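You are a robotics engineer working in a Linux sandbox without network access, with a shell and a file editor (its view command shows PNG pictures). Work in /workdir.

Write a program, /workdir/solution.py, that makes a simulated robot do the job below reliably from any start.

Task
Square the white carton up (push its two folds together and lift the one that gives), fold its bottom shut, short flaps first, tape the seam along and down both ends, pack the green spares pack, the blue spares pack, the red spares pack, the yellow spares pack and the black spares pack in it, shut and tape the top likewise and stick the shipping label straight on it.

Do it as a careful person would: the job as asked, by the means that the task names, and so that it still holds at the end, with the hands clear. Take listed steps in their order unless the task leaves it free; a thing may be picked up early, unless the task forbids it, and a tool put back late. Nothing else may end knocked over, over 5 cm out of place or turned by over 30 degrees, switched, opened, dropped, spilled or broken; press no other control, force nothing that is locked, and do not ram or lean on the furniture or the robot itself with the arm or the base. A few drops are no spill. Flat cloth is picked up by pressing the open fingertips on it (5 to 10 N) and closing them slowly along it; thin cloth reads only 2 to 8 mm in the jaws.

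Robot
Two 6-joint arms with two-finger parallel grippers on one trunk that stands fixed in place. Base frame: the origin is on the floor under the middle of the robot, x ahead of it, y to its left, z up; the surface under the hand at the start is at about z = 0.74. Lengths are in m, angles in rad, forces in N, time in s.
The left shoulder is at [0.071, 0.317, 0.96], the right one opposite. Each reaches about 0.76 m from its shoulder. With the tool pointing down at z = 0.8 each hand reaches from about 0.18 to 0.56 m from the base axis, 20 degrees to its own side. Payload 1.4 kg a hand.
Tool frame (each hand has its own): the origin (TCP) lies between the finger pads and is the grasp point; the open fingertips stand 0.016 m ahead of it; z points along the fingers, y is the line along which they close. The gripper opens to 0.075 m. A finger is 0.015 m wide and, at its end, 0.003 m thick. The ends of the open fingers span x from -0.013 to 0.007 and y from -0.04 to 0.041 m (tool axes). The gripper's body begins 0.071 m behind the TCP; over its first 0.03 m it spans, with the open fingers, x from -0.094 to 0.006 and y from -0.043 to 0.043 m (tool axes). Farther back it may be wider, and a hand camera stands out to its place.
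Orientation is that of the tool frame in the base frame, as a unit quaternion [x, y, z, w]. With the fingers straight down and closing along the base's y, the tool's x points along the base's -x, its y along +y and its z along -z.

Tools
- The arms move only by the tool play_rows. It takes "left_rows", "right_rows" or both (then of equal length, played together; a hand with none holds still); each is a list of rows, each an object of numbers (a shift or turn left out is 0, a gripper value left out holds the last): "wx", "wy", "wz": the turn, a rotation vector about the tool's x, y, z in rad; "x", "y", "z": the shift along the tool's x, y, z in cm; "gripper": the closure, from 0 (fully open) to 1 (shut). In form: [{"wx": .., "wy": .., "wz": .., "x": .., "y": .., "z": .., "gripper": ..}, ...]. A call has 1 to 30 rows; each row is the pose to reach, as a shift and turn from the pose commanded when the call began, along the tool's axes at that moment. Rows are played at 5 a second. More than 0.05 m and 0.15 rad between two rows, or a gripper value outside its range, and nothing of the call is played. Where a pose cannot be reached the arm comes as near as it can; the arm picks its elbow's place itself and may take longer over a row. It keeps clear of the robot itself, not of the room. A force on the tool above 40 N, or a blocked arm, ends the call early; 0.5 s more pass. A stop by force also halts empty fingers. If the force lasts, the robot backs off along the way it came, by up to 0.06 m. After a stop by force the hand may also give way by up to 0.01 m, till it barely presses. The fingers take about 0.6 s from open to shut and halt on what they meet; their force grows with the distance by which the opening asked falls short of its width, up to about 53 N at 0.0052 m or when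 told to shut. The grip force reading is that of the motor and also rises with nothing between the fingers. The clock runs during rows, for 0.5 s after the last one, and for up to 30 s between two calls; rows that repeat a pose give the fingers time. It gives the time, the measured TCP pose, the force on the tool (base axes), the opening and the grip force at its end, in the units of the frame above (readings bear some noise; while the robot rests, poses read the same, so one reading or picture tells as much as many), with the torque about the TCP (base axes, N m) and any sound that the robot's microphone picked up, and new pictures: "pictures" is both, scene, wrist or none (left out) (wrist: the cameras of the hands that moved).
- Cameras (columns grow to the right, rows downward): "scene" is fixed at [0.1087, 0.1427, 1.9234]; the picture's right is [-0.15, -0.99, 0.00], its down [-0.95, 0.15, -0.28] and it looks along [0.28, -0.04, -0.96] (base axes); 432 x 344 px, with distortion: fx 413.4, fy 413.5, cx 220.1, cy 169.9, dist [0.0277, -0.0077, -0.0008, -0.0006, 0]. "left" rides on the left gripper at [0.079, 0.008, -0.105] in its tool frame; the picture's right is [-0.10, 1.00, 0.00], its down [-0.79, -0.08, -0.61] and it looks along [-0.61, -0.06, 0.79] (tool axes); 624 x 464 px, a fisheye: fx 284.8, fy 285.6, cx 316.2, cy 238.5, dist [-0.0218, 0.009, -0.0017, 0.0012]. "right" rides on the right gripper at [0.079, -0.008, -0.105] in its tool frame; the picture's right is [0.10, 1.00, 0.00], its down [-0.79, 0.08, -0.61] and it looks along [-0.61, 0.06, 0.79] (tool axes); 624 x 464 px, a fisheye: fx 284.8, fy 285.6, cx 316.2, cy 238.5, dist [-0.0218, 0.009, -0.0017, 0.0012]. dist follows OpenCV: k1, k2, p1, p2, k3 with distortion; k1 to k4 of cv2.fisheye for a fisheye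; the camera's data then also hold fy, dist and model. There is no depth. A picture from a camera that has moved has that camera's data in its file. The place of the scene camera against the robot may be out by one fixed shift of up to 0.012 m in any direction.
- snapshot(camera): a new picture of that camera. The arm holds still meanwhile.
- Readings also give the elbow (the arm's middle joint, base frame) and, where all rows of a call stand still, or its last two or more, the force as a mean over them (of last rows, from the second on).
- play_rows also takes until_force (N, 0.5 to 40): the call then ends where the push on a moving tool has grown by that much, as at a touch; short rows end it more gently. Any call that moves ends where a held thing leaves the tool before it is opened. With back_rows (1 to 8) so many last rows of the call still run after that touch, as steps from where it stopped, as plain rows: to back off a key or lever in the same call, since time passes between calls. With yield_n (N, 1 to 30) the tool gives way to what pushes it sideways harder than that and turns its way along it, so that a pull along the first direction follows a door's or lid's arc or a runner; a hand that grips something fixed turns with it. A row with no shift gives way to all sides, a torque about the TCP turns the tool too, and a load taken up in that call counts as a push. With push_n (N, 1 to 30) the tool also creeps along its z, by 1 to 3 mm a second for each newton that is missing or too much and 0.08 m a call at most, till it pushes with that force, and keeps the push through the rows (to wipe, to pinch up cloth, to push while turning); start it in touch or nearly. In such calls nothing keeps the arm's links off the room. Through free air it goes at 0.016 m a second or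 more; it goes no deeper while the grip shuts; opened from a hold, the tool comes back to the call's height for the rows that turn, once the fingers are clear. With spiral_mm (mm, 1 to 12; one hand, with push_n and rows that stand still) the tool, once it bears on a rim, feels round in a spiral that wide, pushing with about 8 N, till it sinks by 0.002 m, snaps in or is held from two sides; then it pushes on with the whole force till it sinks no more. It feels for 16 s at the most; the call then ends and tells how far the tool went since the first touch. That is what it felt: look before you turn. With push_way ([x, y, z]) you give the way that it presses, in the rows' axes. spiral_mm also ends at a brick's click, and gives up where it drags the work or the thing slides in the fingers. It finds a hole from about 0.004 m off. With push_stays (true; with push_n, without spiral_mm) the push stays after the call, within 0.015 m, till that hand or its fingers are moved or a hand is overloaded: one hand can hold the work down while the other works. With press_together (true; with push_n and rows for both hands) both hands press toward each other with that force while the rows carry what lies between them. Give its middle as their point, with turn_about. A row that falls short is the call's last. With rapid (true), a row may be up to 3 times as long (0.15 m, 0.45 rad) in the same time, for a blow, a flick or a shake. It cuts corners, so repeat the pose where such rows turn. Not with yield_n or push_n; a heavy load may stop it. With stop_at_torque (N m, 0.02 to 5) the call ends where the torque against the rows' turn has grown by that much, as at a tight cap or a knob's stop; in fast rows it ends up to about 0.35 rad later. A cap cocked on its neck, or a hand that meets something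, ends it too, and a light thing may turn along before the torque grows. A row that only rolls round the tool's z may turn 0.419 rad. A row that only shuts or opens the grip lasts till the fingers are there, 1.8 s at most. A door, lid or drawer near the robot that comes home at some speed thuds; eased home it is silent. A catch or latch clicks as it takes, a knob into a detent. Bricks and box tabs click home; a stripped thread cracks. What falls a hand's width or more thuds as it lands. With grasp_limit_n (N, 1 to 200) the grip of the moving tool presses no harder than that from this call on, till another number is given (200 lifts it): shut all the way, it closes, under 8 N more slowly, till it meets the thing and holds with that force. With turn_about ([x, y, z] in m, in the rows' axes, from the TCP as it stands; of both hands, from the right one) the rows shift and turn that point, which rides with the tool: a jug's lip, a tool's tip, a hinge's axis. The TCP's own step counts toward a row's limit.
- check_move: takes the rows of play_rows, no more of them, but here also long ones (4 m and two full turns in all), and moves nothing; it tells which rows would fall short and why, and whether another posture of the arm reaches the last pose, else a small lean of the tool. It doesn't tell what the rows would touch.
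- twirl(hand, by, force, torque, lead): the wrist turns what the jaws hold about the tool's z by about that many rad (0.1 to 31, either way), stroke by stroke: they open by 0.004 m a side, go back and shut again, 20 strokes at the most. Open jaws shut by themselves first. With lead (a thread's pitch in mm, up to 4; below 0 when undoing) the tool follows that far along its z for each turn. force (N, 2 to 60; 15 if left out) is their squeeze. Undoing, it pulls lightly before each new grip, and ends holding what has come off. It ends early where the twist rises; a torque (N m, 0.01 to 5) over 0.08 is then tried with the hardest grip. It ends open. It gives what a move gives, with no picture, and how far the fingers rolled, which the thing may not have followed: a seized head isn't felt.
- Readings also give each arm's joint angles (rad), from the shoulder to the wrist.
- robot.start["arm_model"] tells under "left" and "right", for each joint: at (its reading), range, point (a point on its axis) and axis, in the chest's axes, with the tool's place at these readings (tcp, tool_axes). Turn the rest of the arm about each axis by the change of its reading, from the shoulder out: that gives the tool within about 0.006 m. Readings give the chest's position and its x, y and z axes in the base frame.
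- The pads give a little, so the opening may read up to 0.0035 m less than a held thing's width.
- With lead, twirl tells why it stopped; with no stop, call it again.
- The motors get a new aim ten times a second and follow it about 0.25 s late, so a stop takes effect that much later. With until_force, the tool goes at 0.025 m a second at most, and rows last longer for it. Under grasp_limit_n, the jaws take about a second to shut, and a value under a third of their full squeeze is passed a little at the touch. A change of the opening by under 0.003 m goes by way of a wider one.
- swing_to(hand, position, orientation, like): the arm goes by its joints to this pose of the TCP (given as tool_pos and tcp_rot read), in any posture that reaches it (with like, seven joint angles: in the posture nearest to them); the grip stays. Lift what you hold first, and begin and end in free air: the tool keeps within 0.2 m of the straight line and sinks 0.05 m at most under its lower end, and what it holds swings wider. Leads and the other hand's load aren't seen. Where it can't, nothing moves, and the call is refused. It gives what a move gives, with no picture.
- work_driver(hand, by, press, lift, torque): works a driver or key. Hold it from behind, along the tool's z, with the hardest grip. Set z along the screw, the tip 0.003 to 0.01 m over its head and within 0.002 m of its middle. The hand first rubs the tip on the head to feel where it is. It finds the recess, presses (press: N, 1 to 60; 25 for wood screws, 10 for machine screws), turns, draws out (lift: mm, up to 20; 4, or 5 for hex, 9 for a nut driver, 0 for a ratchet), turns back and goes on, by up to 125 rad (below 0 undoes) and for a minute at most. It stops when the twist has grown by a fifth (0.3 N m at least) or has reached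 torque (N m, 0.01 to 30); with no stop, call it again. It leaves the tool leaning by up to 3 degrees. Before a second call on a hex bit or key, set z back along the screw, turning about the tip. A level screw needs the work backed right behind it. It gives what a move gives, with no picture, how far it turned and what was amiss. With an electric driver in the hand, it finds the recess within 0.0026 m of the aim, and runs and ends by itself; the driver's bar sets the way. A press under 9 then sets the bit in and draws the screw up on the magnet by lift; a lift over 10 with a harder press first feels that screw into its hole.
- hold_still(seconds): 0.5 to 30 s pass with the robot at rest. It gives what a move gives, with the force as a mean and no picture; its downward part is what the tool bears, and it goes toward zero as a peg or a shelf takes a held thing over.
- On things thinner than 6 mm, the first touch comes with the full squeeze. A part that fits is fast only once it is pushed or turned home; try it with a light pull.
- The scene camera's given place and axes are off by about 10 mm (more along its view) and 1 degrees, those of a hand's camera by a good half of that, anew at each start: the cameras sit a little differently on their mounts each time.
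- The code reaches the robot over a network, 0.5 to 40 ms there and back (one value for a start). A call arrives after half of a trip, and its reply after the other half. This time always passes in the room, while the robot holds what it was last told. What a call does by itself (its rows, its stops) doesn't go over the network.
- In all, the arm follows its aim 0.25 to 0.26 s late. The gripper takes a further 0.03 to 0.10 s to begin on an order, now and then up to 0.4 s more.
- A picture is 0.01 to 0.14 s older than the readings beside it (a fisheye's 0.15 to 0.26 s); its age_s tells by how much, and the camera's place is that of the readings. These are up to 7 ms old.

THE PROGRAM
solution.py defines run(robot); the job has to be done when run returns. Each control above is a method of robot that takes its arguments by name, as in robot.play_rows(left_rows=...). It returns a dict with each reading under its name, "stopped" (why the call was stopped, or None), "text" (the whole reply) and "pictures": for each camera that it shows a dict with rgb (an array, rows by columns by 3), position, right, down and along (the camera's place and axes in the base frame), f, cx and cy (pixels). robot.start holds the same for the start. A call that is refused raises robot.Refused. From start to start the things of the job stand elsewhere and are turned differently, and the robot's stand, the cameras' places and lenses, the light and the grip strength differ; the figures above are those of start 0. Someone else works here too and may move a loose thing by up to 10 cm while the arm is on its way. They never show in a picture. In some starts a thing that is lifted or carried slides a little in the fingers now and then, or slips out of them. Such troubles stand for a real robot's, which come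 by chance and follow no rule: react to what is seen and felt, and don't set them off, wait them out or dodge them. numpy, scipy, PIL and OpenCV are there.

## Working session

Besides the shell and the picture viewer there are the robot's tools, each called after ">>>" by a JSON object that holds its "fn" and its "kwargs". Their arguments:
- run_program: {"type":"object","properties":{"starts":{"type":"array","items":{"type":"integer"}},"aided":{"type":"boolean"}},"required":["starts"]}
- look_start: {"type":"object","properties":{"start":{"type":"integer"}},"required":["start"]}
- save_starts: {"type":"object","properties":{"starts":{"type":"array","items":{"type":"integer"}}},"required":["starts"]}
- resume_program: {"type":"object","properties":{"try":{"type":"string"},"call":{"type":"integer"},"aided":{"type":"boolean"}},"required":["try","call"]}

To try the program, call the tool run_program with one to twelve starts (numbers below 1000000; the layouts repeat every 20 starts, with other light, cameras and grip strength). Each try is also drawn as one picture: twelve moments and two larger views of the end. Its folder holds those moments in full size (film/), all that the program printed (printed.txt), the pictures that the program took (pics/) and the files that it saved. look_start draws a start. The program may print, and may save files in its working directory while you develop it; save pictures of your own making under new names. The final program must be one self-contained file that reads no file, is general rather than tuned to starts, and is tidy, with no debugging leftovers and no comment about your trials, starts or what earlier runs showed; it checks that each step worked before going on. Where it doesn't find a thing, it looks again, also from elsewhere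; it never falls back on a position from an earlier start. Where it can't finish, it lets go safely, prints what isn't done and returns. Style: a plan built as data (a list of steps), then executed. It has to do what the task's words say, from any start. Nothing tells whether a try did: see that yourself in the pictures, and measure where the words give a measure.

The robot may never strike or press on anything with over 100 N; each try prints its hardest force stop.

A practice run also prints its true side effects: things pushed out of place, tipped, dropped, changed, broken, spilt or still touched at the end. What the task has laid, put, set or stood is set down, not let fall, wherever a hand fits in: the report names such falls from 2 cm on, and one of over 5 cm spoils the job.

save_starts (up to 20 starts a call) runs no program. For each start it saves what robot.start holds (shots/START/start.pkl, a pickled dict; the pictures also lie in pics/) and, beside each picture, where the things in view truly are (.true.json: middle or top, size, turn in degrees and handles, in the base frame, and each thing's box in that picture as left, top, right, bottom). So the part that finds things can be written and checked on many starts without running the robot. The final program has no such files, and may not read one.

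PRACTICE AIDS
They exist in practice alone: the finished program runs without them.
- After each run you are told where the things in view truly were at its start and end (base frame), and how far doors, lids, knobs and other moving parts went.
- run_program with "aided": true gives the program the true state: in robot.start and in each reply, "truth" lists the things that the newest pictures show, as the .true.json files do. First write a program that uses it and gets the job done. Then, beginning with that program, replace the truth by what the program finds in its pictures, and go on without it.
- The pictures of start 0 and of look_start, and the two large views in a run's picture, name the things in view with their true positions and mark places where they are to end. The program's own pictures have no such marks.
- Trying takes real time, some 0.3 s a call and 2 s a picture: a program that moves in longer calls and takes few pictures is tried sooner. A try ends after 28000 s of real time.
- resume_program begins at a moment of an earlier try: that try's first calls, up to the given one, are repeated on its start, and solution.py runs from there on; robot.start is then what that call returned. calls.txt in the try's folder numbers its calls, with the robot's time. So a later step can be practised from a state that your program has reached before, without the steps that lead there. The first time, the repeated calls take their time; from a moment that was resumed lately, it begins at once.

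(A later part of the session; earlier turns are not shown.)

```bash
cd /workdir; cat src/l_carton.py src/m_label.py
```

```text
from k_table import *

CLAMP, SPRUNG, TAPED = 8, SPRING * 90, 0.85
TAPE_TRIALS = 0, 0.006, -0.006


def stands_at(job, station, within):
    return job.carton.off(job.layout.stations[station]) < within


def find_tube(job):
    """Find the carton at whatever slant its end walls have; gives that slant."""
    frame = job.carton.frame
    job.eyes.find_carton(others=[Carton(frame)] + [Carton(frame, "tube", slant) for slant in range(10, 106, 5)])
    return job.carton.slant


def back_up(job, style, right_goal):
    """Set the left fingertips beside their fold, just over the table as they feel it; gives that height."""
    left, frame, slant = job.left, job.carton.frame, job.carton.slant
    job.eyes.confirm_carton(*job.arms)
    job.move({left: [backing(frame, slant, 0.008, 0.003, style, push=-UP * force) for force in (0, 4, 8)], job.right: right_goal}, speed=0.05, rest=1)
    level = left.where(left.goal.point)[2] - TABLE + 0.0025
    if level > 0.009:
        raise Trouble("the left fingertips have not got down beside the fold")
    job.move({left: backing(frame, slant, 0.008, level, style)})
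    return level


def squeeze(job, pose, frame, level, styles, way):
    """Push the two folds toward each other, through a list of slants and forces."""
    pushes = [(slant, unit([0, 0.12, 0.004] - lifted_fold(slant)) * force) for slant, force in way]
    job.move({job.left: [backing(frame, slant, 0, level + 0.013 * ramp(slant, 40, 70), styles[0], push=-Y * push[1]) for slant, push in pushes],
              job.right: [pose(frame, slant, 0, 0, styles[1], push=push) for slant, push in pushes]}, speed=0.04)


def draw_out(job, end):
    """Slide the flat carton to another place beneath the fingertips of both hands."""
    drag, ways = 2.5 * unit(end.frame.p - job.carton.frame.p), {}
    for arm, along in zip(job.arms, (0.09, -0.25)):
        spots = [carton.frame([0.035, along, 0.008]) for carton in (job.carton, end)]
        keys = lambda style: [dabbing(arm, spot, style, *key, grip=1) for spot in spots for key in ((0.04, 0), (0.003, 0), (0, 6))]
        over, down, start, away, up, stop = keys(*job.planner.choose(arm, "slide the flat carton", zip(DAB_STYLES), keys, touch=["carton"], width=0))
        ways[arm] = [over, down, start, start.but(push=start.push + drag), stop.but(push=stop.push + drag), stop, up, away]
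    job.go({arm: way.pop(0) for arm, way in ways.items()})
    job.eyes.confirm_carton(*job.arms)
    job.move(ways, speed=0.05)
    job.things["carton"] = end


def pry_open(job):
    """Push the folds of the flat carton together till the right one gives, and lift it."""
    left, right = job.arms
    first = find_tube(job)
    if first >= 15:
        return
    if not stands_at(job, "pry", 0.04):
        draw_out(job, job.layout.stations["pry"].but())
        first = find_tube(job)
    frame = job.carton.frame
    styles = [job.layout.style(knack, Carton(frame)) for knack in (BACK, PRY)]
    job.go({left: backing(frame, first, 0.008, 0.05, styles[0], grip=1), right: prying(frame, 2, 0.015, 0.05, styles[1], grip=1)})
    level = back_up(job, styles[0], prying(frame, 2, 0.015, 0, styles[1]))
    for way in ([(2, 2), (2, 6)], [(5, 14), (5, 27)], [(8, 27), (15, 18), (25, 12), (40, 8), (60, 6)]):
        squeeze(job, prying, frame, level, styles, way)
    gave = job.reached(0.022, right)
    if gave:
        squeeze(job, prying, frame, level, styles, [(75, 5)])
        job.rig.wait(CREASE_TIME / 2)
    squeeze(job, prying, frame, level, styles, [(55, 4), (40, 4), (25, 2), (10, 0)])
    job.move({left: backing(frame, 10, 0.015, 0.03, styles[0]), right: prying(frame, 10, 0.025, 0.01, styles[1])}, speed=0.05)
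    if not gave:
        raise Trouble("the fold does not give")
    job.things["carton"] = Carton(frame, "tube", 25)


def square_up(job):
    """Open the carton and bend it past square, so that it springs back to square."""
    left, right = job.arms
    pry_open(job)
    first = find_tube(job) - 3
    if first < 10:
        raise Trouble("the carton has fallen flat again")
    frame = job.carton.frame
    styles = [job.layout.style(knack, Carton(frame)) for knack in (BACK, LIFT_FOLD)]
    job.go({left: backing(frame, first, 0.008, 0.05, styles[0], grip=1), right: bending(frame, first, 0.03, 0.03, styles[1], grip=0.4)})
    level = back_up(job, styles[0], bending(frame, first, 0, 0, styles[1]))
    job.rig.grip(0.72, right)
    squeeze(job, bending, frame, level, styles, [(slant, 5) for slant in np.linspace(first, max(first, 65), 4)])
    frame = job.layout.stations["square"].frame
    job.things["carton"] = Carton(frame, "tube", 100)
    level += 1.5 * max(-job.above_goal(left), 0)
    squeeze(job, bending, frame, level, [(0, 0)] * 2, [(80, 4), (95, 4)])
    job.move({right: bending(frame, 100, push=[0, 2, -8])}, speed=0.04)
    job.check_reached("the lifted fold is not between the right fingers", 0.009, right)
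    job.move({left: backing(frame, 95, 0.04, 0.04)})
    job.rest(left)
    job.move({right: [bending(frame, slant, push=[0, 2, -8]) for slant in (115, job.overbend)]}, speed=0.06)
    job.rig.wait(CREASE_TIME + 1)
    way = [bending(frame, slant, 0.015, 0.02) for slant in np.linspace(job.overbend + 5, 65, 7)]
    job.move({right: way + [bending(frame, 65, 0.06, 0.04)]}, speed=0.04)
    lack = 90 - find_tube(job)
    job.overbend = min(job.overbend + lack, 142)
    if not -12 < lack < 7:
        raise Trouble("the carton does not stay square")


def clamp(job, slopes):
    middle = job.carton.middle
    job.go({arm: clamping(arm, middle, slope, 0.03, grip=0.2) for arm, slope in slopes.items()})
    job.eyes.confirm_carton(*job.arms)
    job.move({arm: [clamping(arm, middle, slope, 0, force) for force in (0, CLAMP)] for arm, slope in slopes.items()}, speed=0.04)


def unclamp(job, carton, slopes):
    job.things["carton"] = carton
    job.move({arm: [clamping(arm, carton.middle, slope, *key) for key in ((0, CLAMP), (0.03, 0))] for arm, slope in slopes.items()}, speed=0.04)


def locate(job, *others):
    """Find the carton as it should be or as one of the others; till its bottom is taped it may be out of square."""
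    carton = job.carton
    if carton.stance == "on flaps" and len(carton.raised()) == 4:
        others += tuple(carton.but(slant=90 + skew, frame=carton.frame.then(R=rz(-rad(skew)))) for skew in (5, -5, 10, -10, 16, -16))
    return job.eyes.find_carton(others=others)


def tip_over(job, stance, station):
    """Lift the carton between both hands and give it a quarter turn forward."""
    start, end = job.carton, Carton(job.layout.stations[station].frame, stance)
    if job.retrying:
        locate(job, end)
        start = job.carton
    if start.stance == stance:
        return
    corners = start.middle.local(start.frame(start.solids[0]))
    clamp(job, dict.fromkeys(job.arms, TURN_FROM))
    way = []
    for share in np.linspace(0, 1, 7):
        height = 0.012 - (corners @ ry(share * np.pi / 2)[2]).min()
        way.append((start.frame.toward(end.frame, share).then(UP * height), TURN_FROM + share * (TURN_TO - TURN_FROM)))
    job.move({arm: [clamping(arm, middle, slope, 0, CLAMP) for middle, slope in way] for arm in job.arms}, speed=0.1, spin=0.45)
    unclamp(job, end, dict.fromkeys(job.arms, TURN_TO))
    locate(job, start.but(frame=end.frame))
    if job.carton.stance != stance:
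        raise Trouble("the carton has not turned over")


def slide(job, station, turn=0):
    """Slide the carton to another place between both hands."""
    if job.retrying:
        locate(job)
    start, end = job.carton, job.carton.but(frame=job.layout.stations[station].frame.then(R=rz(rad(turn))))

    def room(arm, slope):
        return min(job.planner.rate(arm, [clamping(arm, carton.middle, slope, *key) for key in ((0.03, 0), (0, 2 * CLAMP))],
                                    job.planner.gauge(arm, ["carton"], {**job.things, "carton": carton}, (), width=0.06)) for carton in (start, end))

    slopes = {arm: max(SLIDING_SLOPES, key=lambda slope: min(room(arm, slope), 0.008)) for arm in job.arms}
    clamp(job, slopes)
    drag = 1.5 * unit(end.frame.p - start.frame.p)
    job.move({arm: [clamping(arm, carton.middle, slope).but(push=drag - carton.frame.R[:, 1] * arm.side * 2 * CLAMP) for carton in (start, end)]
              for arm, slope in slopes.items()}, speed=0.05, rest=2)
    unclamp(job, end, slopes)
    locate(job)
    if not stands_at(job, station, 0.025):
        raise Trouble("the carton has not got to its place")


def shift(job, station):
    """Carry the open carton by its short flaps to another place, which also sets it square."""
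    if job.retrying:
        locate(job)
    start = job.carton
    end = start.but(frame=job.layout.stations[station].frame, slant=90)
    job.go({arm: hoisting(arm, start, 0.055, grip=0.35) for arm in job.arms})
    job.eyes.confirm_carton(*job.arms)
    job.move({arm: hoisting(arm, start) for arm in job.arms}, speed=0.08)
    job.rig.grip(1, *job.arms)
    if min(arm.width for arm in job.arms) < 0.001:
        raise Trouble("a short flap is not between the fingers")
    job.things["carton"] = end
    job.move({arm: [hoisting(arm, carton, 0.01, push=UP) for carton in (start, end)] + [hoisting(arm, end)] for arm in job.arms}, speed=0.06)
    job.rig.grip(0.6, *job.arms)
    job.move({arm: hoisting(arm, end, 0.055) for arm in job.arms}, speed=0.1)
    locate(job)
    if abs(job.carton.slant - 90) > 6 or not stands_at(job, station, 0.02):
        raise Trouble("the carton does not stand square at its place")


def fetch_back(job, station):
    """On a second try, look for the carton anew and bring it back if it has strayed."""
    if job.retrying:
        locate(job)
        if not stands_at(job, station, 0.02):
            (shift if len(job.carton.raised()) == 4 else slide)(job, station)


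def fold_short_flaps(job, station, bend):
    """Bend both short flaps in past level, so that they spring back to about level."""
    fetch_back(job, station)
    top = job.carton.top
    job.go({arm: folding(arm, top, 0, 0.035, grip=1) for arm in job.arms})
    job.eyes.confirm_carton(*job.arms)
    job.move({arm: [folding(arm, top, 0, 0.015)] + [folding(arm, top, angle, 0, 2) for angle in (*range(15, 121, 15), bend)] for arm in job.arms}, speed=0.04)
    job.carton.flaps.update(left=SPRING * bend, right=SPRING * bend)
    gave = job.reached(0.02, *job.arms)
    job.rig.wait(CREASE_TIME if gave else 0.5)
    job.move({arm: [folding(arm, top, angle) for angle in range(115, 39, -15)] + [folding(arm, top, 35, 0.035)] for arm in job.arms}, speed=0.04)
    if not gave:
        raise Trouble("the short flaps do not give")
    locate(job)


def fold_long_flap(job, flap):
    """Bend a long flap in with the left hand and crease it with the right, which first holds the short flaps down."""
    left, right = job.arms
    carton, top = job.carton, job.carton.top
    style, rests_at = job.layout.style(PINCH[flap]), carton.flaps[flap]
    pinch = lambda *where, **more: pinching(left, top, flap, style, *where, **more)
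    if flap == "far":
        job.go({right: sinking(right, top, 0.11, -0.01, grip=0.67), left: pinch(rests_at, 0.07, grip=0.3)})
        job.eyes.confirm_carton(*job.arms)
        job.move({right: [sinking(right, top, 0.05, -0.01), sinking(right, top, 0.04), sinking(right, top, force=2)]}, speed=0.06)
    else:
        job.go({left: pinch(rests_at, 0.07, grip=0.3)})
    job.move({left: [pinch(rests_at), pinch(max(rests_at, PINCH_FROM))]}, speed=0.08)
    job.rig.grip(1, left)
    if left.width < 0.001:
        carton.flaps[flap] = 25 - min(rests_at, 25)
        raise Trouble(f"the {flap} flap is not in the left hand")
    job.move({left: [pinch(angle) for angle in np.linspace(rests_at, 52, 4)[1:]]}, speed=0.05)
    carton.flaps[flap] = 25
    if flap == "far":
        job.move({right: sinking(right, top, 0.085)}, speed=0.08)
        job.move({right: creasing(right, top, flap, 80, 0.05, grip=1), left: pinch(58, push=-2 * UP)}, by_joints=True, speed=0.1)
    elif right.goal.push.any():
        job.move({right: creasing(right, top, "far", 90, 0.065)}, speed=0.08)
    else:
        job.go({right: creasing(right, top, "far", 90, 0.065, grip=1)})
    job.move({right: creasing(right, top, flap, 80, 0.045), left: pinch(81, push=-2 * UP)}, speed=0.08)
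    job.move({right: [creasing(right, top, flap, 80, 0.005), creasing(right, top, flap, 80, 0, 6)]}, speed=0.06)
    job.move({left: pinch(80, 0, 0.003, grip=0.85)}, rest=2)
    job.move({left: pinch(80, 0.05, 0.003)}, speed=0.08)
    job.move({right: creasing(right, top, flap, 90, 0, 12)}, speed=0.05)
    job.check_down(f"the {flap} flap does not lie flat", 0.01, right)
    carton.flaps[flap] = SPRUNG


def hold_seam(job):
    """Press both creased long flaps shut with the left hand."""
    left, right = job.arms
    top = job.carton.top
    job.go({left: straddling(left, top, 0.065, grip=0)})
    job.move({left: [straddling(left, top, up, force) for up, force in ((0.035, 0), (0.02, 7), (0, 12))]}, speed=0.04)
    job.move({left: straddling(left, top, 0, 22), right: right.goal.but(UP * 0.04, push=np.zeros(3))}, speed=0.05)
    job.check_down("the long flaps do not stay shut", 0.005, left)
    job.carton.flaps = dict.fromkeys(FLAP_WAYS, 90)


def fold_long_flaps(job, station):
    """Fold and crease the long flaps, and leave the left hand holding them shut."""
    fetch_back(job, station)
    for flap in PINCH:
        if job.carton.flaps[flap] < SPRUNG:
            fold_long_flap(job, flap)
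    hold_seam(job)


def stand_by(job, style, gun_goals):
    """Take the left hand out of the tape gun's way."""
    swept = np.vstack([job.planner.posed(job.right, goal) for goal in gun_goals])
    waiting = lambda *spot: [dabbing(job.left, np.array(spot), style, grip=1)]
    spot = job.planner.choose(job.left, "wait", product((0.4, 0.33, 0.26), (0.35, 0.45, 0.55), (1.0, 0.94)), waiting, partner=swept)
    job.go({job.left: waiting(*spot)[0]})


def anchor_style(job):
    """The way of holding the carton down that leaves most room for the right arm, as the gun is now aimed."""
    swept = np.vstack([job.planner.posed(job.right, goal) for goal in taping(job.carton, TAPE_ON[-1:] + TAPE_DOWN, job.tape_aside)])
    styles, keys = ANCHOR.styles, lambda *style: ANCHOR.keys(job.left, job.carton, *style)
    for step in (1, 0.7, 0.4, 0):
        style = job.planner.choose(job.left, ANCHOR.what, styles, keys, touch=["carton"], partner=swept, width=0)
        styles = style + step * np.array(list(product((0, 1, -1), repeat=4))) * [0.014, 3, 6, 16]
    return style


def roll(job, way, **pace):
    """Run the gun along a way, while the left hand bears against its push."""
    goals, brace = taping(job.carton, way, job.tape_aside), job.left.goal
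    job.move({job.right: goals, job.left: [brace.but(push=brace.push * UP - 0.6 * goal.push * [1, 1, 0]) for goal in goals]}, **pace)


def aim_gun(job, way, trial):
    """At the end of a way, see how far the roller is off the seam, and allow for that from here on."""
    name, gun, _ = job.held[job.right]
    job.check_grip(job.right, name, gun.width)
    offset = job.eyes.roller_offset(job.left, way[-1][0])
    job.gun_doubted = way is TAPE_SIGHT and not job.gun_doubted and (offset is None or abs(offset) > 0.035)
    if job.gun_doubted:
        job.right.burden = np.r_[job.right.burden, taping_grasp(job.carton.stance, -0.1).inverse().balls(gun.balls())]
        raise Trouble("the tape gun has turned in the fingers")
    job.tape_aside += trial - (offset or 0)
    job.hold(job.right, name, gun, taping_grasp(job.carton.stance, job.tape_aside))


def in_gun_reach(job, margin):
    return min(map(job.right.margin, taping(job.carton, TAPE_START + TAPE_UP + TAPE_DOWN + TAPE_CUT))) > margin


def is_taped(job):
    """Look, if need be also from farther round its ends, whether the carton's seam is taped."""
    share = job.eyes.taped(locate(job))
    if share <= TAPED:
        with suppress(Trouble):
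            share = job.eyes.taped(job.eyes.look(job.arms, job.carton.top.p, 0.3, 45, 50, HALF_LENGTH))
    return share > TAPED


def run_gun(job, station):
    """Run the tape gun up the right end, along the seam and down the left end, while the left hand holds the carton."""
    left, right = job.arms
    job.eyes.find_carton([right])
    carton, top = job.carton, job.carton.top
    if not in_gun_reach(job, -0.04):
        raise Trouble("the carton has crept out of the tape gun's reach")
    job.take(right, "gun", taping_grasp(carton.stance))
    job.tape_aside, trial = 0, TAPE_TRIALS[job.tape_runs.count(station) % len(TAPE_TRIALS)]
    job.go({right: taping(carton, TAPE_SIGHT)[0]}, speed=0.16)
    job.move({right: taping(carton, TAPE_SIGHT)[1]}, speed=0.08, rest=2)
    aim_gun(job, TAPE_SIGHT, trial)
    job.move({right: taping(carton, TAPE_START, job.tape_aside)}, speed=0.08, rest=1)
    roll(job, TAPE_STICK, speed=0.04, rest=3)
    roll(job, TAPE_UP, speed=0.03)
    if not job.reached(0.03, right):
        roll(job, TAPE_UP[3:4], speed=0.08)
        raise Trouble("the tape gun does not roll along the seam")
    aim_gun(job, TAPE_UP, trial)
    along, *style = anchor_style(job)
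    over, *anchor = anchoring(left, carton, along, *style)
    job.move({left: [straddling(left, top, 0.03), straddling(left, top, 0.04, out=0.14)]}, speed=0.08)
    stand_by(job, style, taping(carton, [(0.08, 0.014, lean, 0, 0) for lean in np.linspace(30, -70, 7)]))
    job.move({right: taping(carton, TAPE_ON, job.tape_aside)}, speed=0.05)
    as_felt = np.array([0, np.clip(1.3 * job.above_goal(right), -0.005, 0.015), 0, 0, 0])
    job.go({left: over})
    job.move({left: anchor}, speed=0.04)
    roll(job, as_felt + (TAPE_DOWN + TAPE_EASE), speed=0.02)
    job.move({left: over}, speed=0.04)
    stand_by(job, style, taping(carton, TAPE_EASE + TAPE_CUT))
    job.move({right: taping(carton, as_felt + TAPE_CUT, job.tape_aside)}, speed=0.05)
    job.tape_runs.append(station)
    job.put(right)


def tape_seam(job, station):
    """See that the seam gets taped; on a second try, first bring the gun and the carton back to their places."""
    if job.retrying:
        locate(job)
        ready = bring_gun(job, job.gun_place, 0.15)
        if not (stands_at(job, station, 0.025) and in_gun_reach(job, 0.04)):
            slide(job, station, 4)
        if not (ready or bring_gun(job, job.gun_place)):
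            ready_gun(job)
        if is_taped(job):
            job.carton.flaps.update(far=90, near=90)
            return
        hold_seam(job)
    try:
        run_gun(job, station)
        if not is_taped(job):
            raise Trouble("the tape does not cover the seam and both ends")
    except Trouble:
        job.carton.flaps.update(far=SPRUNG, near=SPRUNG)
        raise
from l_carton import *


def peel_label(job):
    """Peel the label off its feeder by its free end."""
    right = job.right
    job.rest(job.left)
    knack, gun = label_knack(job.things["feeder"]), job.things["gun"]
    rooms = [job.layout.try_knack(knack, job.carton, {**job.things, "gun": gun.moved(frame)})[0] for frame in (gun.frame, job.gun_home)]
    if rooms[0] < min(rooms[1], knack.enough) - 0.002:
        return_gun(job)
    job.eyes.find(right, "feeder")
    tilt, *hold = job.layout.style(knack)
    offered = offered_label(job.things["feeder"])
    before, *pinch = label_pinching(offered, tilt, *hold)
    job.go({right: before})
    shut, job.label_hold = pinch[-1], hold
    right.burden = np.c_[Frame(shut.p, shut.R).local(shut.spot + DANGLING_LABEL @ offered.R.T), np.full(len(DANGLING_LABEL), 0.02)]
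    job.move({right: pinch}, speed=0.03, rest=3)
    job.move({right: label_holding(offered, LABEL_PEEL, tilt, *hold)}, speed=0.03)


def take_label(job):
    """See that the label comes into the right hand; where it is too thin to be felt, the bare feeder tells."""
    if not job.holds_label():
        peel_label(job)
    if not job.holds_label() or job.right.width < 0.0001 and job.eyes.label_offered(job.right):
        job.right.burden, job.label_hold = NOTHING, None
        raise Trouble("the label is not in the right hand")


def spread_label(job):
    """Lay the held label lengthwise on the near half of the top, its free end first, and pin it there while the hand lets go."""
    (left, right), hold = job.arms, job.label_hold
    job.go({right: label_holding(label_place(job.carton.top), LABEL_LAY, LABEL_TILT, *hold)[0]}, speed=0.15)
    job.eyes.find_carton([left])
    place = label_place(job.carton.top)
    job.move({right: label_holding(place, LABEL_LAY, LABEL_TILT, *hold)}, speed=0.04)
    right.burden, job.label_hold = NOTHING, None
    pin = lambda *style: [dabbing(left, place(X * 0.025), style, up, grip=1) for up in (0.04, 0)]
    over, on = pin(*job.planner.choose(left, "pin the label", DAB_STYLES, pin, touch=["carton"], width=0))
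    job.go({left: over})
    job.move({left: [on, on.but(push=-6 * UP)]}, speed=0.05)
    job.move({right: label_holding(place, [(0, 0.005)], LABEL_TILT, *hold, 0.011)}, rest=2)
    job.move({right: label_holding(place, [(-0.04, 0.007)], LABEL_TILT, *hold, 0.011)}, speed=0.02)
    job.move({right: right.goal.but(UP * 0.05)})
    job.move({left: [on, over]}, speed=0.05)


def lay_label(job):
    """See that the label comes to lie on the carton."""
    if job.holds_label():
        spread_label(job)
    job.eyes.label_slant(locate(job))
    del job.things["feeder"].solids[1:]


def press_label(job):
    """Press the label down all over."""
    left = job.left
    if job.retrying:
        locate(job)
    top, dab = job.carton.top, ((0.02, 0), (0, 0), (0, 10), (0, 10), (0, 0), (0.02, 0))
    job.go({left: label_pressing(left, top, 0.045, 0.04)})
    job.move({left: [label_pressing(left, top, along, *key) for along in np.linspace(0.045, -0.045, 6) for key in dab]}, speed=0.06)
    if abs(job.eyes.label_slant(locate(job))) > 8:
        print("Not done: the shipping label is stuck on, but not straight.")
```

```bash
cd /workdir; cat runs/119_start149/printed.txt; ls runs/119_start149; grep -n -i "stop\|force" runs/119_start149/calls.txt | head; head -5 runs/119_start149/calls.txt; echo; cat runs/119_start141/printed.txt; echo; cat runs/119_start146/printed.txt; echo; cat runs/119_start140/printed.txt; cat w/ed.py
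```

```text
Trouble: the move was stopped: stopped in row 3 (right hand): the force on the tool passed its limit at 40 N (the readings are from after the stop); the commanded pose is now the measured one.
The carton is packed, taped and labelled.
calls.txt
film
film.png
pics
printed.txt
solution.py
1 0.8 s swing_to
2 1.6 s swing_to
3 4.3 s play_rows
4 8.7 s play_rows
5 9.6 s play_rows

Trouble: the right hand finds no clear way to [ 0.044 -0.136  1.084].
Trouble: the yellow is not in the left hand.
Trouble: the yellow was not where it had been.
The carton is packed, taped and labelled.

Trouble: the yellow is not in the left hand.
Trouble: the yellow was not where it had been.
Trouble: the carton has crept out of the tape gun's reach.
The carton is packed, taped and labelled.

Trouble: the gun was not where it had been.
Trouble: the gun was not where it had been.
Trouble: the gun was not where it had been.
Trouble: the gun was not where it had been.
Trouble: the gun was not where it had been.
Trouble: the gun was not where it had been.
Trouble: the gun was not where it had been.
Trouble: the gun was not where it had been.
Not done: put the tape gun back; take the hands clear.
def sub(p,*pairs):
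    p='/workdir/src/'+p+'.py' if '/' not in p else p
    s=open(p).read()
    for a,b in zip(pairs[::2],pairs[1::2]):
        if '...' in a and a not in s:
            h,t=a.split('...'); assert s.count(h)==1,(p,h,s.count(h)); i=s.index(h); j=s.index(t,i+len(h))+len(t) if t else len(s); s=s[:i]+b+s[j:]
        else:
            assert s.count(a)==1,(p,a,s.count(a)); s=s.replace(a,b)
    open(p,'w').write(s)
```

```bash
cd /workdir; cat src/b_rig.py; cat w/sol_dev.py; cat src/dev2.py
```

```text
from a_base import *

STIFFNESS = np.array([250.0, 250.0, 250.0, 12.0, 12.0, 10.0])
STICTION = rad([0.08, 0.2, 0.2, 0.45, 0.55, 0.45])
NOTHING = np.zeros((0, 4))
JAWS = 0.075


def opening(closure):
    return JAWS * (1 - closure)


def closure_for(width):
    return float(np.clip(1 - width / JAWS, 0, 1))


class Trouble(Exception):
    """A step did not come out as it should."""


class Goal:
    """A tool pose, given by where a point of the tool is to be, with the push it gives there and the closure."""

    def __init__(self, spot, R, point=(0, 0, 0), push=(0, 0, 0), grip=None):
        self.spot, self.R, self.grip = np.array(spot, float), R, grip
        self.point, self.push = np.array(point, float), np.array(push, float)
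        self.p = self.spot - R @ self.point

    def but(self, shift=(0, 0, 0), **changes):
        return Goal(**{"spot": self.spot + shift, "R": self.R, "point": self.point, "push": self.push, **changes})

    def toward(self, other, share):
        mix = lambda a, b: a + share * (b - a)
        return Goal(mix(self.p + self.R @ other.point, other.spot), self.R @ turned(share * rotvec(self.R.T @ other.R)),
                    other.point, mix(self.push, other.push), other.grip)


class Arm:
    """One arm: how its readings are off, what it carries, what it was last told and in what postures it came too near the body."""

    def __init__(self, hand, reply):
        self.hand, self.side = hand, SIDE[hand]
        self.errors = np.zeros(15)
        self.load, self.burden = None, NOTHING
        self.drag = np.zeros(6)
        self.read(reply)
        self.told, self.astray, self.refused = None, True, []
        self.aim = self.q
        self.goal = Goal(*self.pose())
        camera, (p, R) = reply["pictures"][hand], self.reading
        self.eye = R.T @ (camera["position"] - p), R.T @ axes(camera["along"], camera["right"])

    def read(self, reply):
        self.reading = np.array(reply[self.hand + "_tool_pos"]), Rot.from_quat(reply[self.hand + "_tcp_rot"]).as_matrix()
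        self.q = joints_for(self.hand, *self.reading)[0]
        self.width = reply[self.hand + "_gripper_width"]

    def pose(self, q=None, errors=None):
        """Where the tool truly is at these motor angles."""
        errors = self.errors if errors is None else errors
        P, R = arm_points(self.hand, (self.q if q is None else q) + errors[:6])
        return P[4] + errors[6:9], R

    def camera(self, q, errors=None):
        errors = self.errors if errors is None else errors
        p, R = self.pose(q, errors)
        return p + R @ (self.eye[0] + errors[9:12]), R @ self.eye[1] @ turned(errors[12:])

    def where(self, point=TIP):
        p, R = self.pose()
        return p + R @ point

    def motors(self, goal):
        """Motor angles for a goal, and their least margin to a limit."""
        q, spare = joints_for(self.hand, goal.p - self.errors[6:9], goal.R)
        q = q - self.errors[:6]
        return q, min(np.min(q - Q_LOW), np.min(Q_HIGH - q), spare)

    def margin(self, goal):
        return self.motors(goal)[1]

    def strain(self, q, goal):
        """How far the joints give under the load and a goal's push."""
        torque = joint_torques(self.hand, q + self.errors[:6], goal.point, goal.push)
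        if self.load:
            torque = torque + joint_torques(self.hand, q + self.errors[:6], self.load[1], UP * self.load[0])
        return torque / STIFFNESS

    def order(self, goal):
        """The pose to ask for, so that the soft joints come to rest at the goal."""
        q, margin = self.motors(goal)
        if margin < -0.06:
            raise Trouble(f"the {self.hand} hand does not reach {goal.spot.round(3)}")
        self.drag = np.clip(self.drag + 3 * (q - self.aim), -STICTION, STICTION)
        self.aim = q
        P, R = arm_points(self.hand, np.clip(q + self.strain(q, goal) + self.drag, Q_LOW - 0.01, Q_HIGH + 0.01))
        return P[4], R


def subdivided(start, steps):
    """These steps (a pose for each arm), with more in between where one is too long for a row."""
    rows = []
    for before, now in zip([start] + steps, steps):
        n = int(1 + max(max(np.linalg.norm(now[arm].p - before[arm].p) / 0.049, np.linalg.norm(rotvec(before[arm].R.T @ now[arm].R)) / 0.147) for arm in now))
        rows += [{arm: before[arm].toward(now[arm], (i + 1) / n) for arm in now} for i in range(n)]
    return rows


class Rig:
    """Both arms, moved by goals in the base frame."""

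    def __init__(self, robot):
        self.robot, self.last, self.settled = robot, robot.start, True
        self.left, self.right = self.arms = [Arm(hand, robot.start) for hand in SIDE]

    def other(self, arm):
        return self.right if arm is self.left else self.left

    def note(self, reply):
        """Take in a reply; gives the row at which card merely slid out from between the fingers, which is no trouble."""
        self.last, self.settled = reply, False
        why = reply["stopped"] or "".join(re.findall(r"the arm would meet [^;]*", reply["text"])[:1])
        for arm in self.arms:
            arm.read(reply)
            short = f"{arm.hand} hand out of reach" in reply["text"]
            arm.astray |= bool(why) or short
            arm.refused += [arm.q] * (short and "body" in why)
        slip = re.search(r"(\d*) \((\w+) hand\): the held thing left", why)
        if slip and not getattr(self, slip[2]).load:
            return max(int(slip[1] or 1), 1)
        if why:
            for arm in self.arms:
                arm.told, arm.aim, arm.goal = None, arm.q, Goal(*arm.pose())
            raise Trouble("the move was stopped: " + why)

    def regain(self, arms):
        """Rows start from the pose last commanded: where that is not known, command the one last told outright, or else the present one."""
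        for arm in self.arms[::-1] * 4:
            if arm.astray and (arm.told or arm in arms):
                poses = [arm.told] * bool(arm.told) + [(arm.reading[0] + UP * 0.002, arm.reading[1])]
                arm.told, arm.astray = arm.reading, False
                for p, R in poses:
                    with suppress(self.robot.Refused):
                        self.note(self.robot.swing_to(hand=arm.hand, position=p.tolist(), orientation=Rot.from_matrix(R).as_quat().tolist()))
                        arm.told = p, R
                        break

    def between(self, arm, a, b, share, by_joints):
        goal = a.toward(b, share)
        if by_joints and share < 1:
            qa, qb = arm.motors(a)[0], arm.motors(b)[0]
            p, R = arm.pose(qa + share * (qb - qa))
            goal = Goal(p + R @ goal.point, R, goal.point, goal.push, goal.grip)
        return goal

    def move(self, goals, speed=0.15, spin=0.65, by_joints=False, rest=0, **options):
        """Take each arm through its goals, all arms in step."""
        goals = {arm: [arm.goal] + (g if isinstance(g, list) else [g]) for arm, g in goals.items()}
        paths = {arm: [] for arm in goals}
        for k in range(1, max(map(len, goals.values()))):
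            legs = {arm: (g[min(k - 1, len(g) - 1)], g[min(k, len(g) - 1)]) for arm, g in goals.items()}
            seconds = 0.2
            for arm, leg in legs.items():
                probe = [self.between(arm, *leg, share, by_joints) for share in np.linspace(0, 1, 7 if by_joints else 2)]
                for a, b in zip(probe, probe[1:]):
                    seconds = max(seconds, (len(probe) - 1) * max(np.linalg.norm(b.p - a.p) / speed, np.linalg.norm(rotvec(a.R.T @ b.R)) / spin))
            n = int(np.ceil(5 * seconds - 1e-6))
            for arm, leg in legs.items():
                paths[arm] += [self.between(arm, *leg, (i + 1) / n, by_joints) for i in range(n)]
        self.play({arm: path + path[-1:] * rest for arm, path in paths.items()}, **options)

    def play(self, paths, **options):
        """Play goals as rows."""
        self.regain(paths)
        steps = [{arm: Goal(*arm.order(goal), grip=goal.grip) for arm, goal in zip(paths, goals)} for goals in zip(*paths.values())]
        steps = subdivided({arm: Goal(*arm.told) for arm in paths}, steps)
        while steps:
            rows = {arm.hand + "_rows": [] for arm in paths}
            count = 0
            for step in steps[:30]:
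                turns = {arm: rotvec(arm.told[1].T @ step[arm].R) for arm in paths}
                if max(map(np.linalg.norm, turns.values())) > 2.6:
                    break
                count += 1
                for arm, goal in step.items():
                    values = [*(100 * arm.told[1].T @ (goal.p - arm.told[0])), *turns[arm]] + [goal.grip] * (goal.grip is not None)
                    rows[arm.hand + "_rows"].append(dict(zip(("x", "y", "z", "wx", "wy", "wz", "gripper"), map(float, values))))
            count = self.note(self.robot.play_rows(**rows, **options)) or count
            for arm, goal in steps[count - 1].items():
                arm.told = goal.p, goal.R
            self.regain(paths)
            steps = subdivided({arm: Goal(*arm.told) for arm in paths}, steps[count:])
        for arm, path in paths.items():
            arm.goal = path[-1].but()

    def wait(self, seconds):
        self.note(self.robot.hold_still(seconds=seconds))
        self.settled = True

    def settle(self):
        if not self.settled:
            self.wait(0.5)

    def grip(self, closure, *arms, **options):
        self.play({arm: [arm.goal.but(grip=closure)] for arm in arms}, **options)
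import sys; sys.path.insert(0,'/workdir/src')
from dev2 import *
run=runner(attempts=6)
"""development runner: runs steps of PLAN with logging, checkpoints for resume"""
from n_run import *
from dev import Spy,sys,time,pickle,glob,os,traceback
import copy as cp, g_eyes, b_rig, io
def key(r): return np.r_[r['clock']*.0002,r['left_tool_pos'],r['right_tool_pos'],r['left_gripper_width'],r['right_gripper_width']]
def freeze(job):
    r,l,v=job.rig.robot,job.rig.last,job.__dict__.pop('first_views',None); job.rig.robot=job.rig.last=None
    b=pickle.dumps(job); job.rig.robot,job.rig.last,job.first_views=r,l,v; return b
def diff(f,p,yaw,per=360): return '(%+.0f %+.0f %+.1f)'%(*(1000*(f.p[:2]-np.array(p)[:2])),wrap(np.degrees(f.yaw)-yaw,per))
LOG=io.StringIO()
def log(*a): print(*a,file=LOG)
def where(): return next((f'{f.name}:{f.lineno}' for f in traceback.extract_stack()[::-1] if os.path.basename(f.filename)[:2] in('k_','l_','m_','j_') and f.name not in('move','go')),'')
def instrument(S):
    if hasattr(Rig,'_play'): return
    Rig._play,Eyes._misfit,search0,fit0=Rig.play,Eyes.misfit,g_eyes.search,g_eyes.fit
    def play(g,paths,**k):
        try: g._play(paths,**k)
        finally:
            r=g.last; log(f'#{g.robot.n} t={r["clock"]:.0f} {where()}',*[f'{a.hand[0].upper()} e{((a.where(a.goal.point)-a.goal.spot)*1000).round().astype(int)} F{np.round(r[a.hand+"_contact_force"]).astype(int)} w{a.width*1000:.1f} m{a.margin(a.goal):.2f}' for a in paths],r.get('heard',''),r['stopped'] or '')
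    def misfit(e,v,c,*a): m=e._misfit(v,c,*a); log(f'   #{e.rig.robot.n} misfit {m:.3f}',c.stance,c.slant,c.frame.p[:2],'%.1f'%np.degrees(c.frame.yaw)); return m
    def search(*a): r=search0(*a); log('   search %.2f'%r[0],a[1][0][0]); return r
    def fit(v,t,re,*a): r=fit0(v,t,re,*a); LOG.write(f'   fit {r} {len(v)}'+'\n'*(re is CLOSE or len(v)>5)); return r
    taped0=Eyes.taped
    def taped(*a): r=taped0(*a); log('   taped %.2f'%r); return r
    Eyes.taped=taped; ro0=Eyes.roller_offset
    def ro(*a): r=ro0(*a); log('   roller',r and round(r*1000,1)); return r
    Eyes.roller_offset=ro
    Rig.play,Eyes.misfit,g_eyes.search,g_eyes.fit=play,misfit,search,fit
def state(S,job):
    T=S.T; o=''
    for n,t in job.things.items():
        if n in PACKS and n in T: o+=n[:3]+diff(t.frame,T[n]['centre'],T[n]['yaw'],180)
        if n=='gun' and 'handles' in T.get('red tape gun',{}): o+=' gun'+diff(t.frame,T['red tape gun']['handles'][0],T['red tape gun']['yaw'])
        if n=='feeder' and 'shipping label' in T: o+=' lab'+diff(t.frame,T['shipping label']['centre'],T['shipping label']['yaw']+90)
        if n=='carton' and t.stance in('on flaps','upright') and 'inside' in T: o+=' box'+diff(t.frame,T['inside']['top'],T['inside']['yaw']+90,180)
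    return o+' '+' '.join(''.join(w[0] for w in n.split())+f"={t['now']:.0f}" for n,t in sorted(T.items()) if 'now' in t and t['n']>=S.n-3)
def upgrade(job):
    job.__dict__.setdefault('label_hold',None); job.__dict__.setdefault('blocked',[]); job.stowed=job.stowed if isinstance(job.stowed,dict) else dict(zip(PACKS,job.stowed)); t=job.things.get('table')
    if t and abs(t.centre[1]+.1)<1e-6: job.things['table']=make_table(); job.things['table'].frame=t.frame.then([*HALF_TABLE,0])
    [a.__dict__.setdefault('refused',[]) for a in job.arms]
    job.__dict__.setdefault('tape_runs',[]); job.fallen=set(job.fallen); g=job.things.get('gun')
    job.__dict__.setdefault('gun_doubted',False)
    if g: g.__dict__.setdefault('lie','side'); g.__dict__.setdefault('height',.056); job.__dict__.setdefault('gun_place',g.frame)
    return job
def runner(until=99,extra=None,attempts=1,skip=(),before=None):
    def run(robot):
        S=Spy(robot); S.say=log; instrument(S); marks=[]; first=0
        if robot.start.get('clock',0)>0:
            best=(9,None)
            for f in sorted(glob.glob('/workdir/runs/*/job.pkl'))[-40:]:
                for k,*a in pickle.load(open(f,'rb')):
                    d=np.abs(k-key(robot.start)).max()
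                    if d<=best[0]: best=(d,a)
            if best[0]>.003: print('NO MATCH',best[0])
            first,b,S.n,T=best[1]; job=upgrade(pickle.loads(b)); S.T={**T,**S.T}; job.rig.robot=S; [a.__dict__.setdefault('astray',False) for a in job.arms]; job.rig.note(robot.start)
            if 'carton' in job.things and job.carton.stance=='flat': job.carton.slant=2
            job.eyes.__dict__.setdefault('doubted',None); job.__dict__.setdefault('fallen',{}); job.__dict__.setdefault('stowed',[])
            first=[s[0] for s in PLAN].index(first)+1
        else: job=Job(S); job.rig.last=robot.start
        try:
            if before: before(S,job)
            for i,(what,action,*args) in list(enumerate(PLAN))[first:until]:
                if i in skip: continue
                for k in range(attempts):
                    job.retrying=k>0
                    try: action(job,*args); break
                    except Trouble as e:
                        if k==attempts-1: raise
                        print('TROUBLE',S.n,i,e); log('TROUBLE',e); any(attempt(job,recover) for _ in range(4))
                marks.append((key(job.rig.last),what,freeze(job),S.n,dict(S.T)))
                log(f'== {i} {what}',state(S,job)); print(S.n,end=' ')
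            if extra: extra(S,job)
        except Exception: print('\n',[f'{f.name}:{f.lineno}' for f in traceback.extract_tb(sys.exc_info()[2])][1:],repr(sys.exc_info()[1])[:200])
        finally:
            pickle.dump(marks,open('job.pkl','wb')); pickle.dump(S.log,open('log.pkl','wb')); open('trace.txt','w').write(LOG.getvalue()); print('t',job.rig.last['clock'],'real',round(time.time()-S.t0))
    return run
```

```bash
cd /workdir; wc -l runs/119_start149/calls.txt; ls runs/119_start149/pics/*.png | wc -l; python - <<'E'
import re
for s in ('149','150'):
    L=[l.split() for l in open(f'/workdir/runs/119_start{s}/calls.txt')]
    print(s,' '.join({'play_rows':'p','snapshot':'S','hold_still':'h','swing_to':'W'+l[0]}.get(l[3],l[3]) for l in L).replace('h S','S').replace(' ',''))
E
cat w/pics2.py
```

```text
581 runs/119_start149/calls.txt
111
149 W1W2pppSSpppSpSpSppSpSpSpSppSpSppSpSpSpSpSpppSpSpppSppSppSppSppppppppppSppppppppSppppppppSSpSSpppppphpppSSpSSppppW139W140pW142W143pppppSSpSSpSSpppppW165W166pW168W169ppppphppppSSpSSppppSSppSSppppppSSppSSphppppSSpSSppppppppppppppppppppppppppSppSpppppSppppSppppppppppppppppppSSpSSppppSSpSSppppSSppppSpppppSpppppppSpppppSppppppppSppppppppSpppppSpppppppppSpppppppppSpppppSppppppppSpppppSppppppppSSppppppSSppSSphpppSSpSSpppppppppppppppppppppppppSppSpppppSppppSppppppppppppppppppSSpSSppppSSppppSppppppppSppppppppppSSppppppSSpppSpppppppSp
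150 W1W2pppSSpppSpSpSpSppSpSpSppSpSpSppSpSpSpSpppSpSpppSppSppSppSpppppppppSppppppppSppppSpSpppppSpSpppppSppSpppppppppSpppppSpSppppppppSpppppppppSSpSSpppppphppppSSpSSpppppW202W203W204W205W206ppppphppppSSpSSppppSSpSSpppppppSSppSSphpppSSpSSppppppppppppppppppppppppppSppSpppppSppppSpppppppppppppppppppSSpSSppppSSpSSppppSSpppSpppppSppppppppSpppppSppppppppSpppppSppppppppSpppppppppSpppppSppppppppSpppppSppppppppSSppppppSSppSSphpppSSpSSpppppppppppppppppppppppppSppSpppppSppppSppppppppppppppppppSSpSSppppSSppppSpppppppSppppppppppSSppppppSSpppSpppppppSp
import sys,glob,cv2,numpy as np,os
d=sorted(glob.glob(f'/workdir/runs/{sys.argv[1]}*'))[-1]
sn=[int(l.split()[0]) for l in open(d+'/calls.txt') if 'snapshot' in l]; fs=sorted(glob.glob(d+'/pics/*.png'),key=lambda f:int(os.path.basename(f).split('_')[0]))[-len(sn):]; F=dict(zip(sn,fs))
sc=float(([a[1:] for a in sys.argv[2:] if a[0]=='s'] or [.66])[0])
ims=[cv2.resize(cv2.imread(F[int(a)]),None,fx=sc,fy=sc,interpolation=cv2.INTER_AREA) for a in sys.argv[2:] if a[0]!='s']; c=min(len(ims),int(2/sc))
while len(ims)%c: ims.append(ims[0]*0)
cv2.imwrite('a.png',np.vstack([np.hstack(ims[i:i+c]) for i in range(0,len(ims),c)]))
```

```bash
cd /workdir/w; sed -n 116,175p ../runs/119_start149/calls.txt | tr '\n' ';'; python pics2.py 119_start149 129 130 133 134 155 156 s0.5 2>&1 | tail -1; grep -n "def bending" -A14 ../src/h_poses.py; grep -n "def lifted_fold" -A6 ../src/*.py; grep -n "LIFT_FOLD" ../src/i_layout.py
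```

```text
116 222.0 s snapshot;117 222.1 s snapshot;118 224.3 s play_rows;119 225.1 s play_rows;120 226.2 s play_rows;121 227.5 s play_rows;122 232.7 s play_rows;123 234.4 s play_rows;124 239.9 s hold_still;125 245.7 s play_rows;126 247.0 s play_rows;127 253.5 s play_rows;128 254.6 s hold_still;129 254.6 s snapshot;130 254.7 s snapshot;131 261.2 s play_rows;132 262.2 s hold_still;133 262.2 s snapshot;134 262.3 s snapshot;135 264.5 s play_rows;136 265.3 s play_rows;137 266.2 s play_rows;138 271.4 s play_rows;139 272.2 s swing_to;140 273.5 s swing_to;141 274.6 s play_rows;142 275.4 s swing_to;143 276.1 s swing_to;144 277.2 s play_rows;145 279.8 s play_rows;146 282.5 s play_rows;147 286.9 s play_rows;148 288.1 s play_rows;149 289.1 s hold_still;150 289.1 s snapshot;151 289.2 s snapshot;152 302.2 s play_rows;153 303.2 s hold_still;154 303.2 s snapshot;155 303.3 s snapshot;156 310.7 s play_rows;157 311.7 s hold_still;158 311.7 s snapshot;159 311.8 s snapshot;160 314.0 s play_rows;161 314.7 s play_rows;162 315.7 s play_rows;163 320.0 s play_rows;164 321.5 s play_rows;165 322.3 s swing_to;166 323.1 s swing_to;167 323.8 s play_rows;168 324.5 s swing_to;169 325.2 s swing_to;170 331.8 s play_rows;171 332.7 s play_rows;172 333.6 s play_rows;173 336.0 s play_rows;174 338.1 s play_rows;175 349.6 s hold_still;KeyError: 156
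96:def bending(frame, slant, out=0.0, up=0.0, style=(0, 0), **more):
97-    """The right fingers, a little apart, round the lifted fold."""
98-    return aimed(frame, lifted_fold(slant) + [0, -out, up], beside_fold(-1, min(45, 88 - slant / 2), *style), [0, -0.002, 0.008], **more)
99-
100-
101-def clamping(arm, middle, slope, out=0.0, force=0.0, grip=None):
102-    """Spread fingertips against the middle of an end wall; for lifting they lean far enough for their pads to bear."""
103-    return aimed(middle, Y * arm.side * (HALF_LENGTH + 0.005 + out), inward(arm, *slope, 1), push=-Y * arm.side * force, grip=grip)
104-
105-
106-def hoisting(arm, carton, up=0.0, **more):
107-    """The fingers either side of the hand's own short flap, which stands up."""
108-    return aimed(carton.top.then(Y * arm.side * HALF_LENGTH, carton.skew), UP * (0.064 + up), ry(rad(143)), (0, 0, 0), **more)
109-
110-
../src/h_poses.py:86:def lifted_fold(slant):
../src/h_poses.py-87-    return np.array([0, -0.12 - 0.17 * np.cos(rad(slant)), 0.004 + 0.17 * np.sin(rad(slant))])
../src/h_poses.py-88-
../src/h_poses.py-89-
../src/h_poses.py-90-def prying(frame, slant, out=0.0, up=0.0, style=(0, 0), **more):
../src/h_poses.py-91-    """The back of a right finger against the fold that gives; not leaned at first, so that it bears on the upper layer."""
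../src/h_poses.py-92-    lean = np.interp(slant, [8, 65], [0, 20])
56:LIFT_FOLD = Knack("right", "lift the fold", lambda arm, carton, *style: [bending(carton.frame, *key, style) for key in ((20, 0.03, 0.03), (20, 0, 0), (65, 0, 0))],
149:        needed = [balls for knack in (BACK, PRY, LIFT_FOLD) for balls in self.try_knack(knack, flat, self.fixtures())[2]]
```

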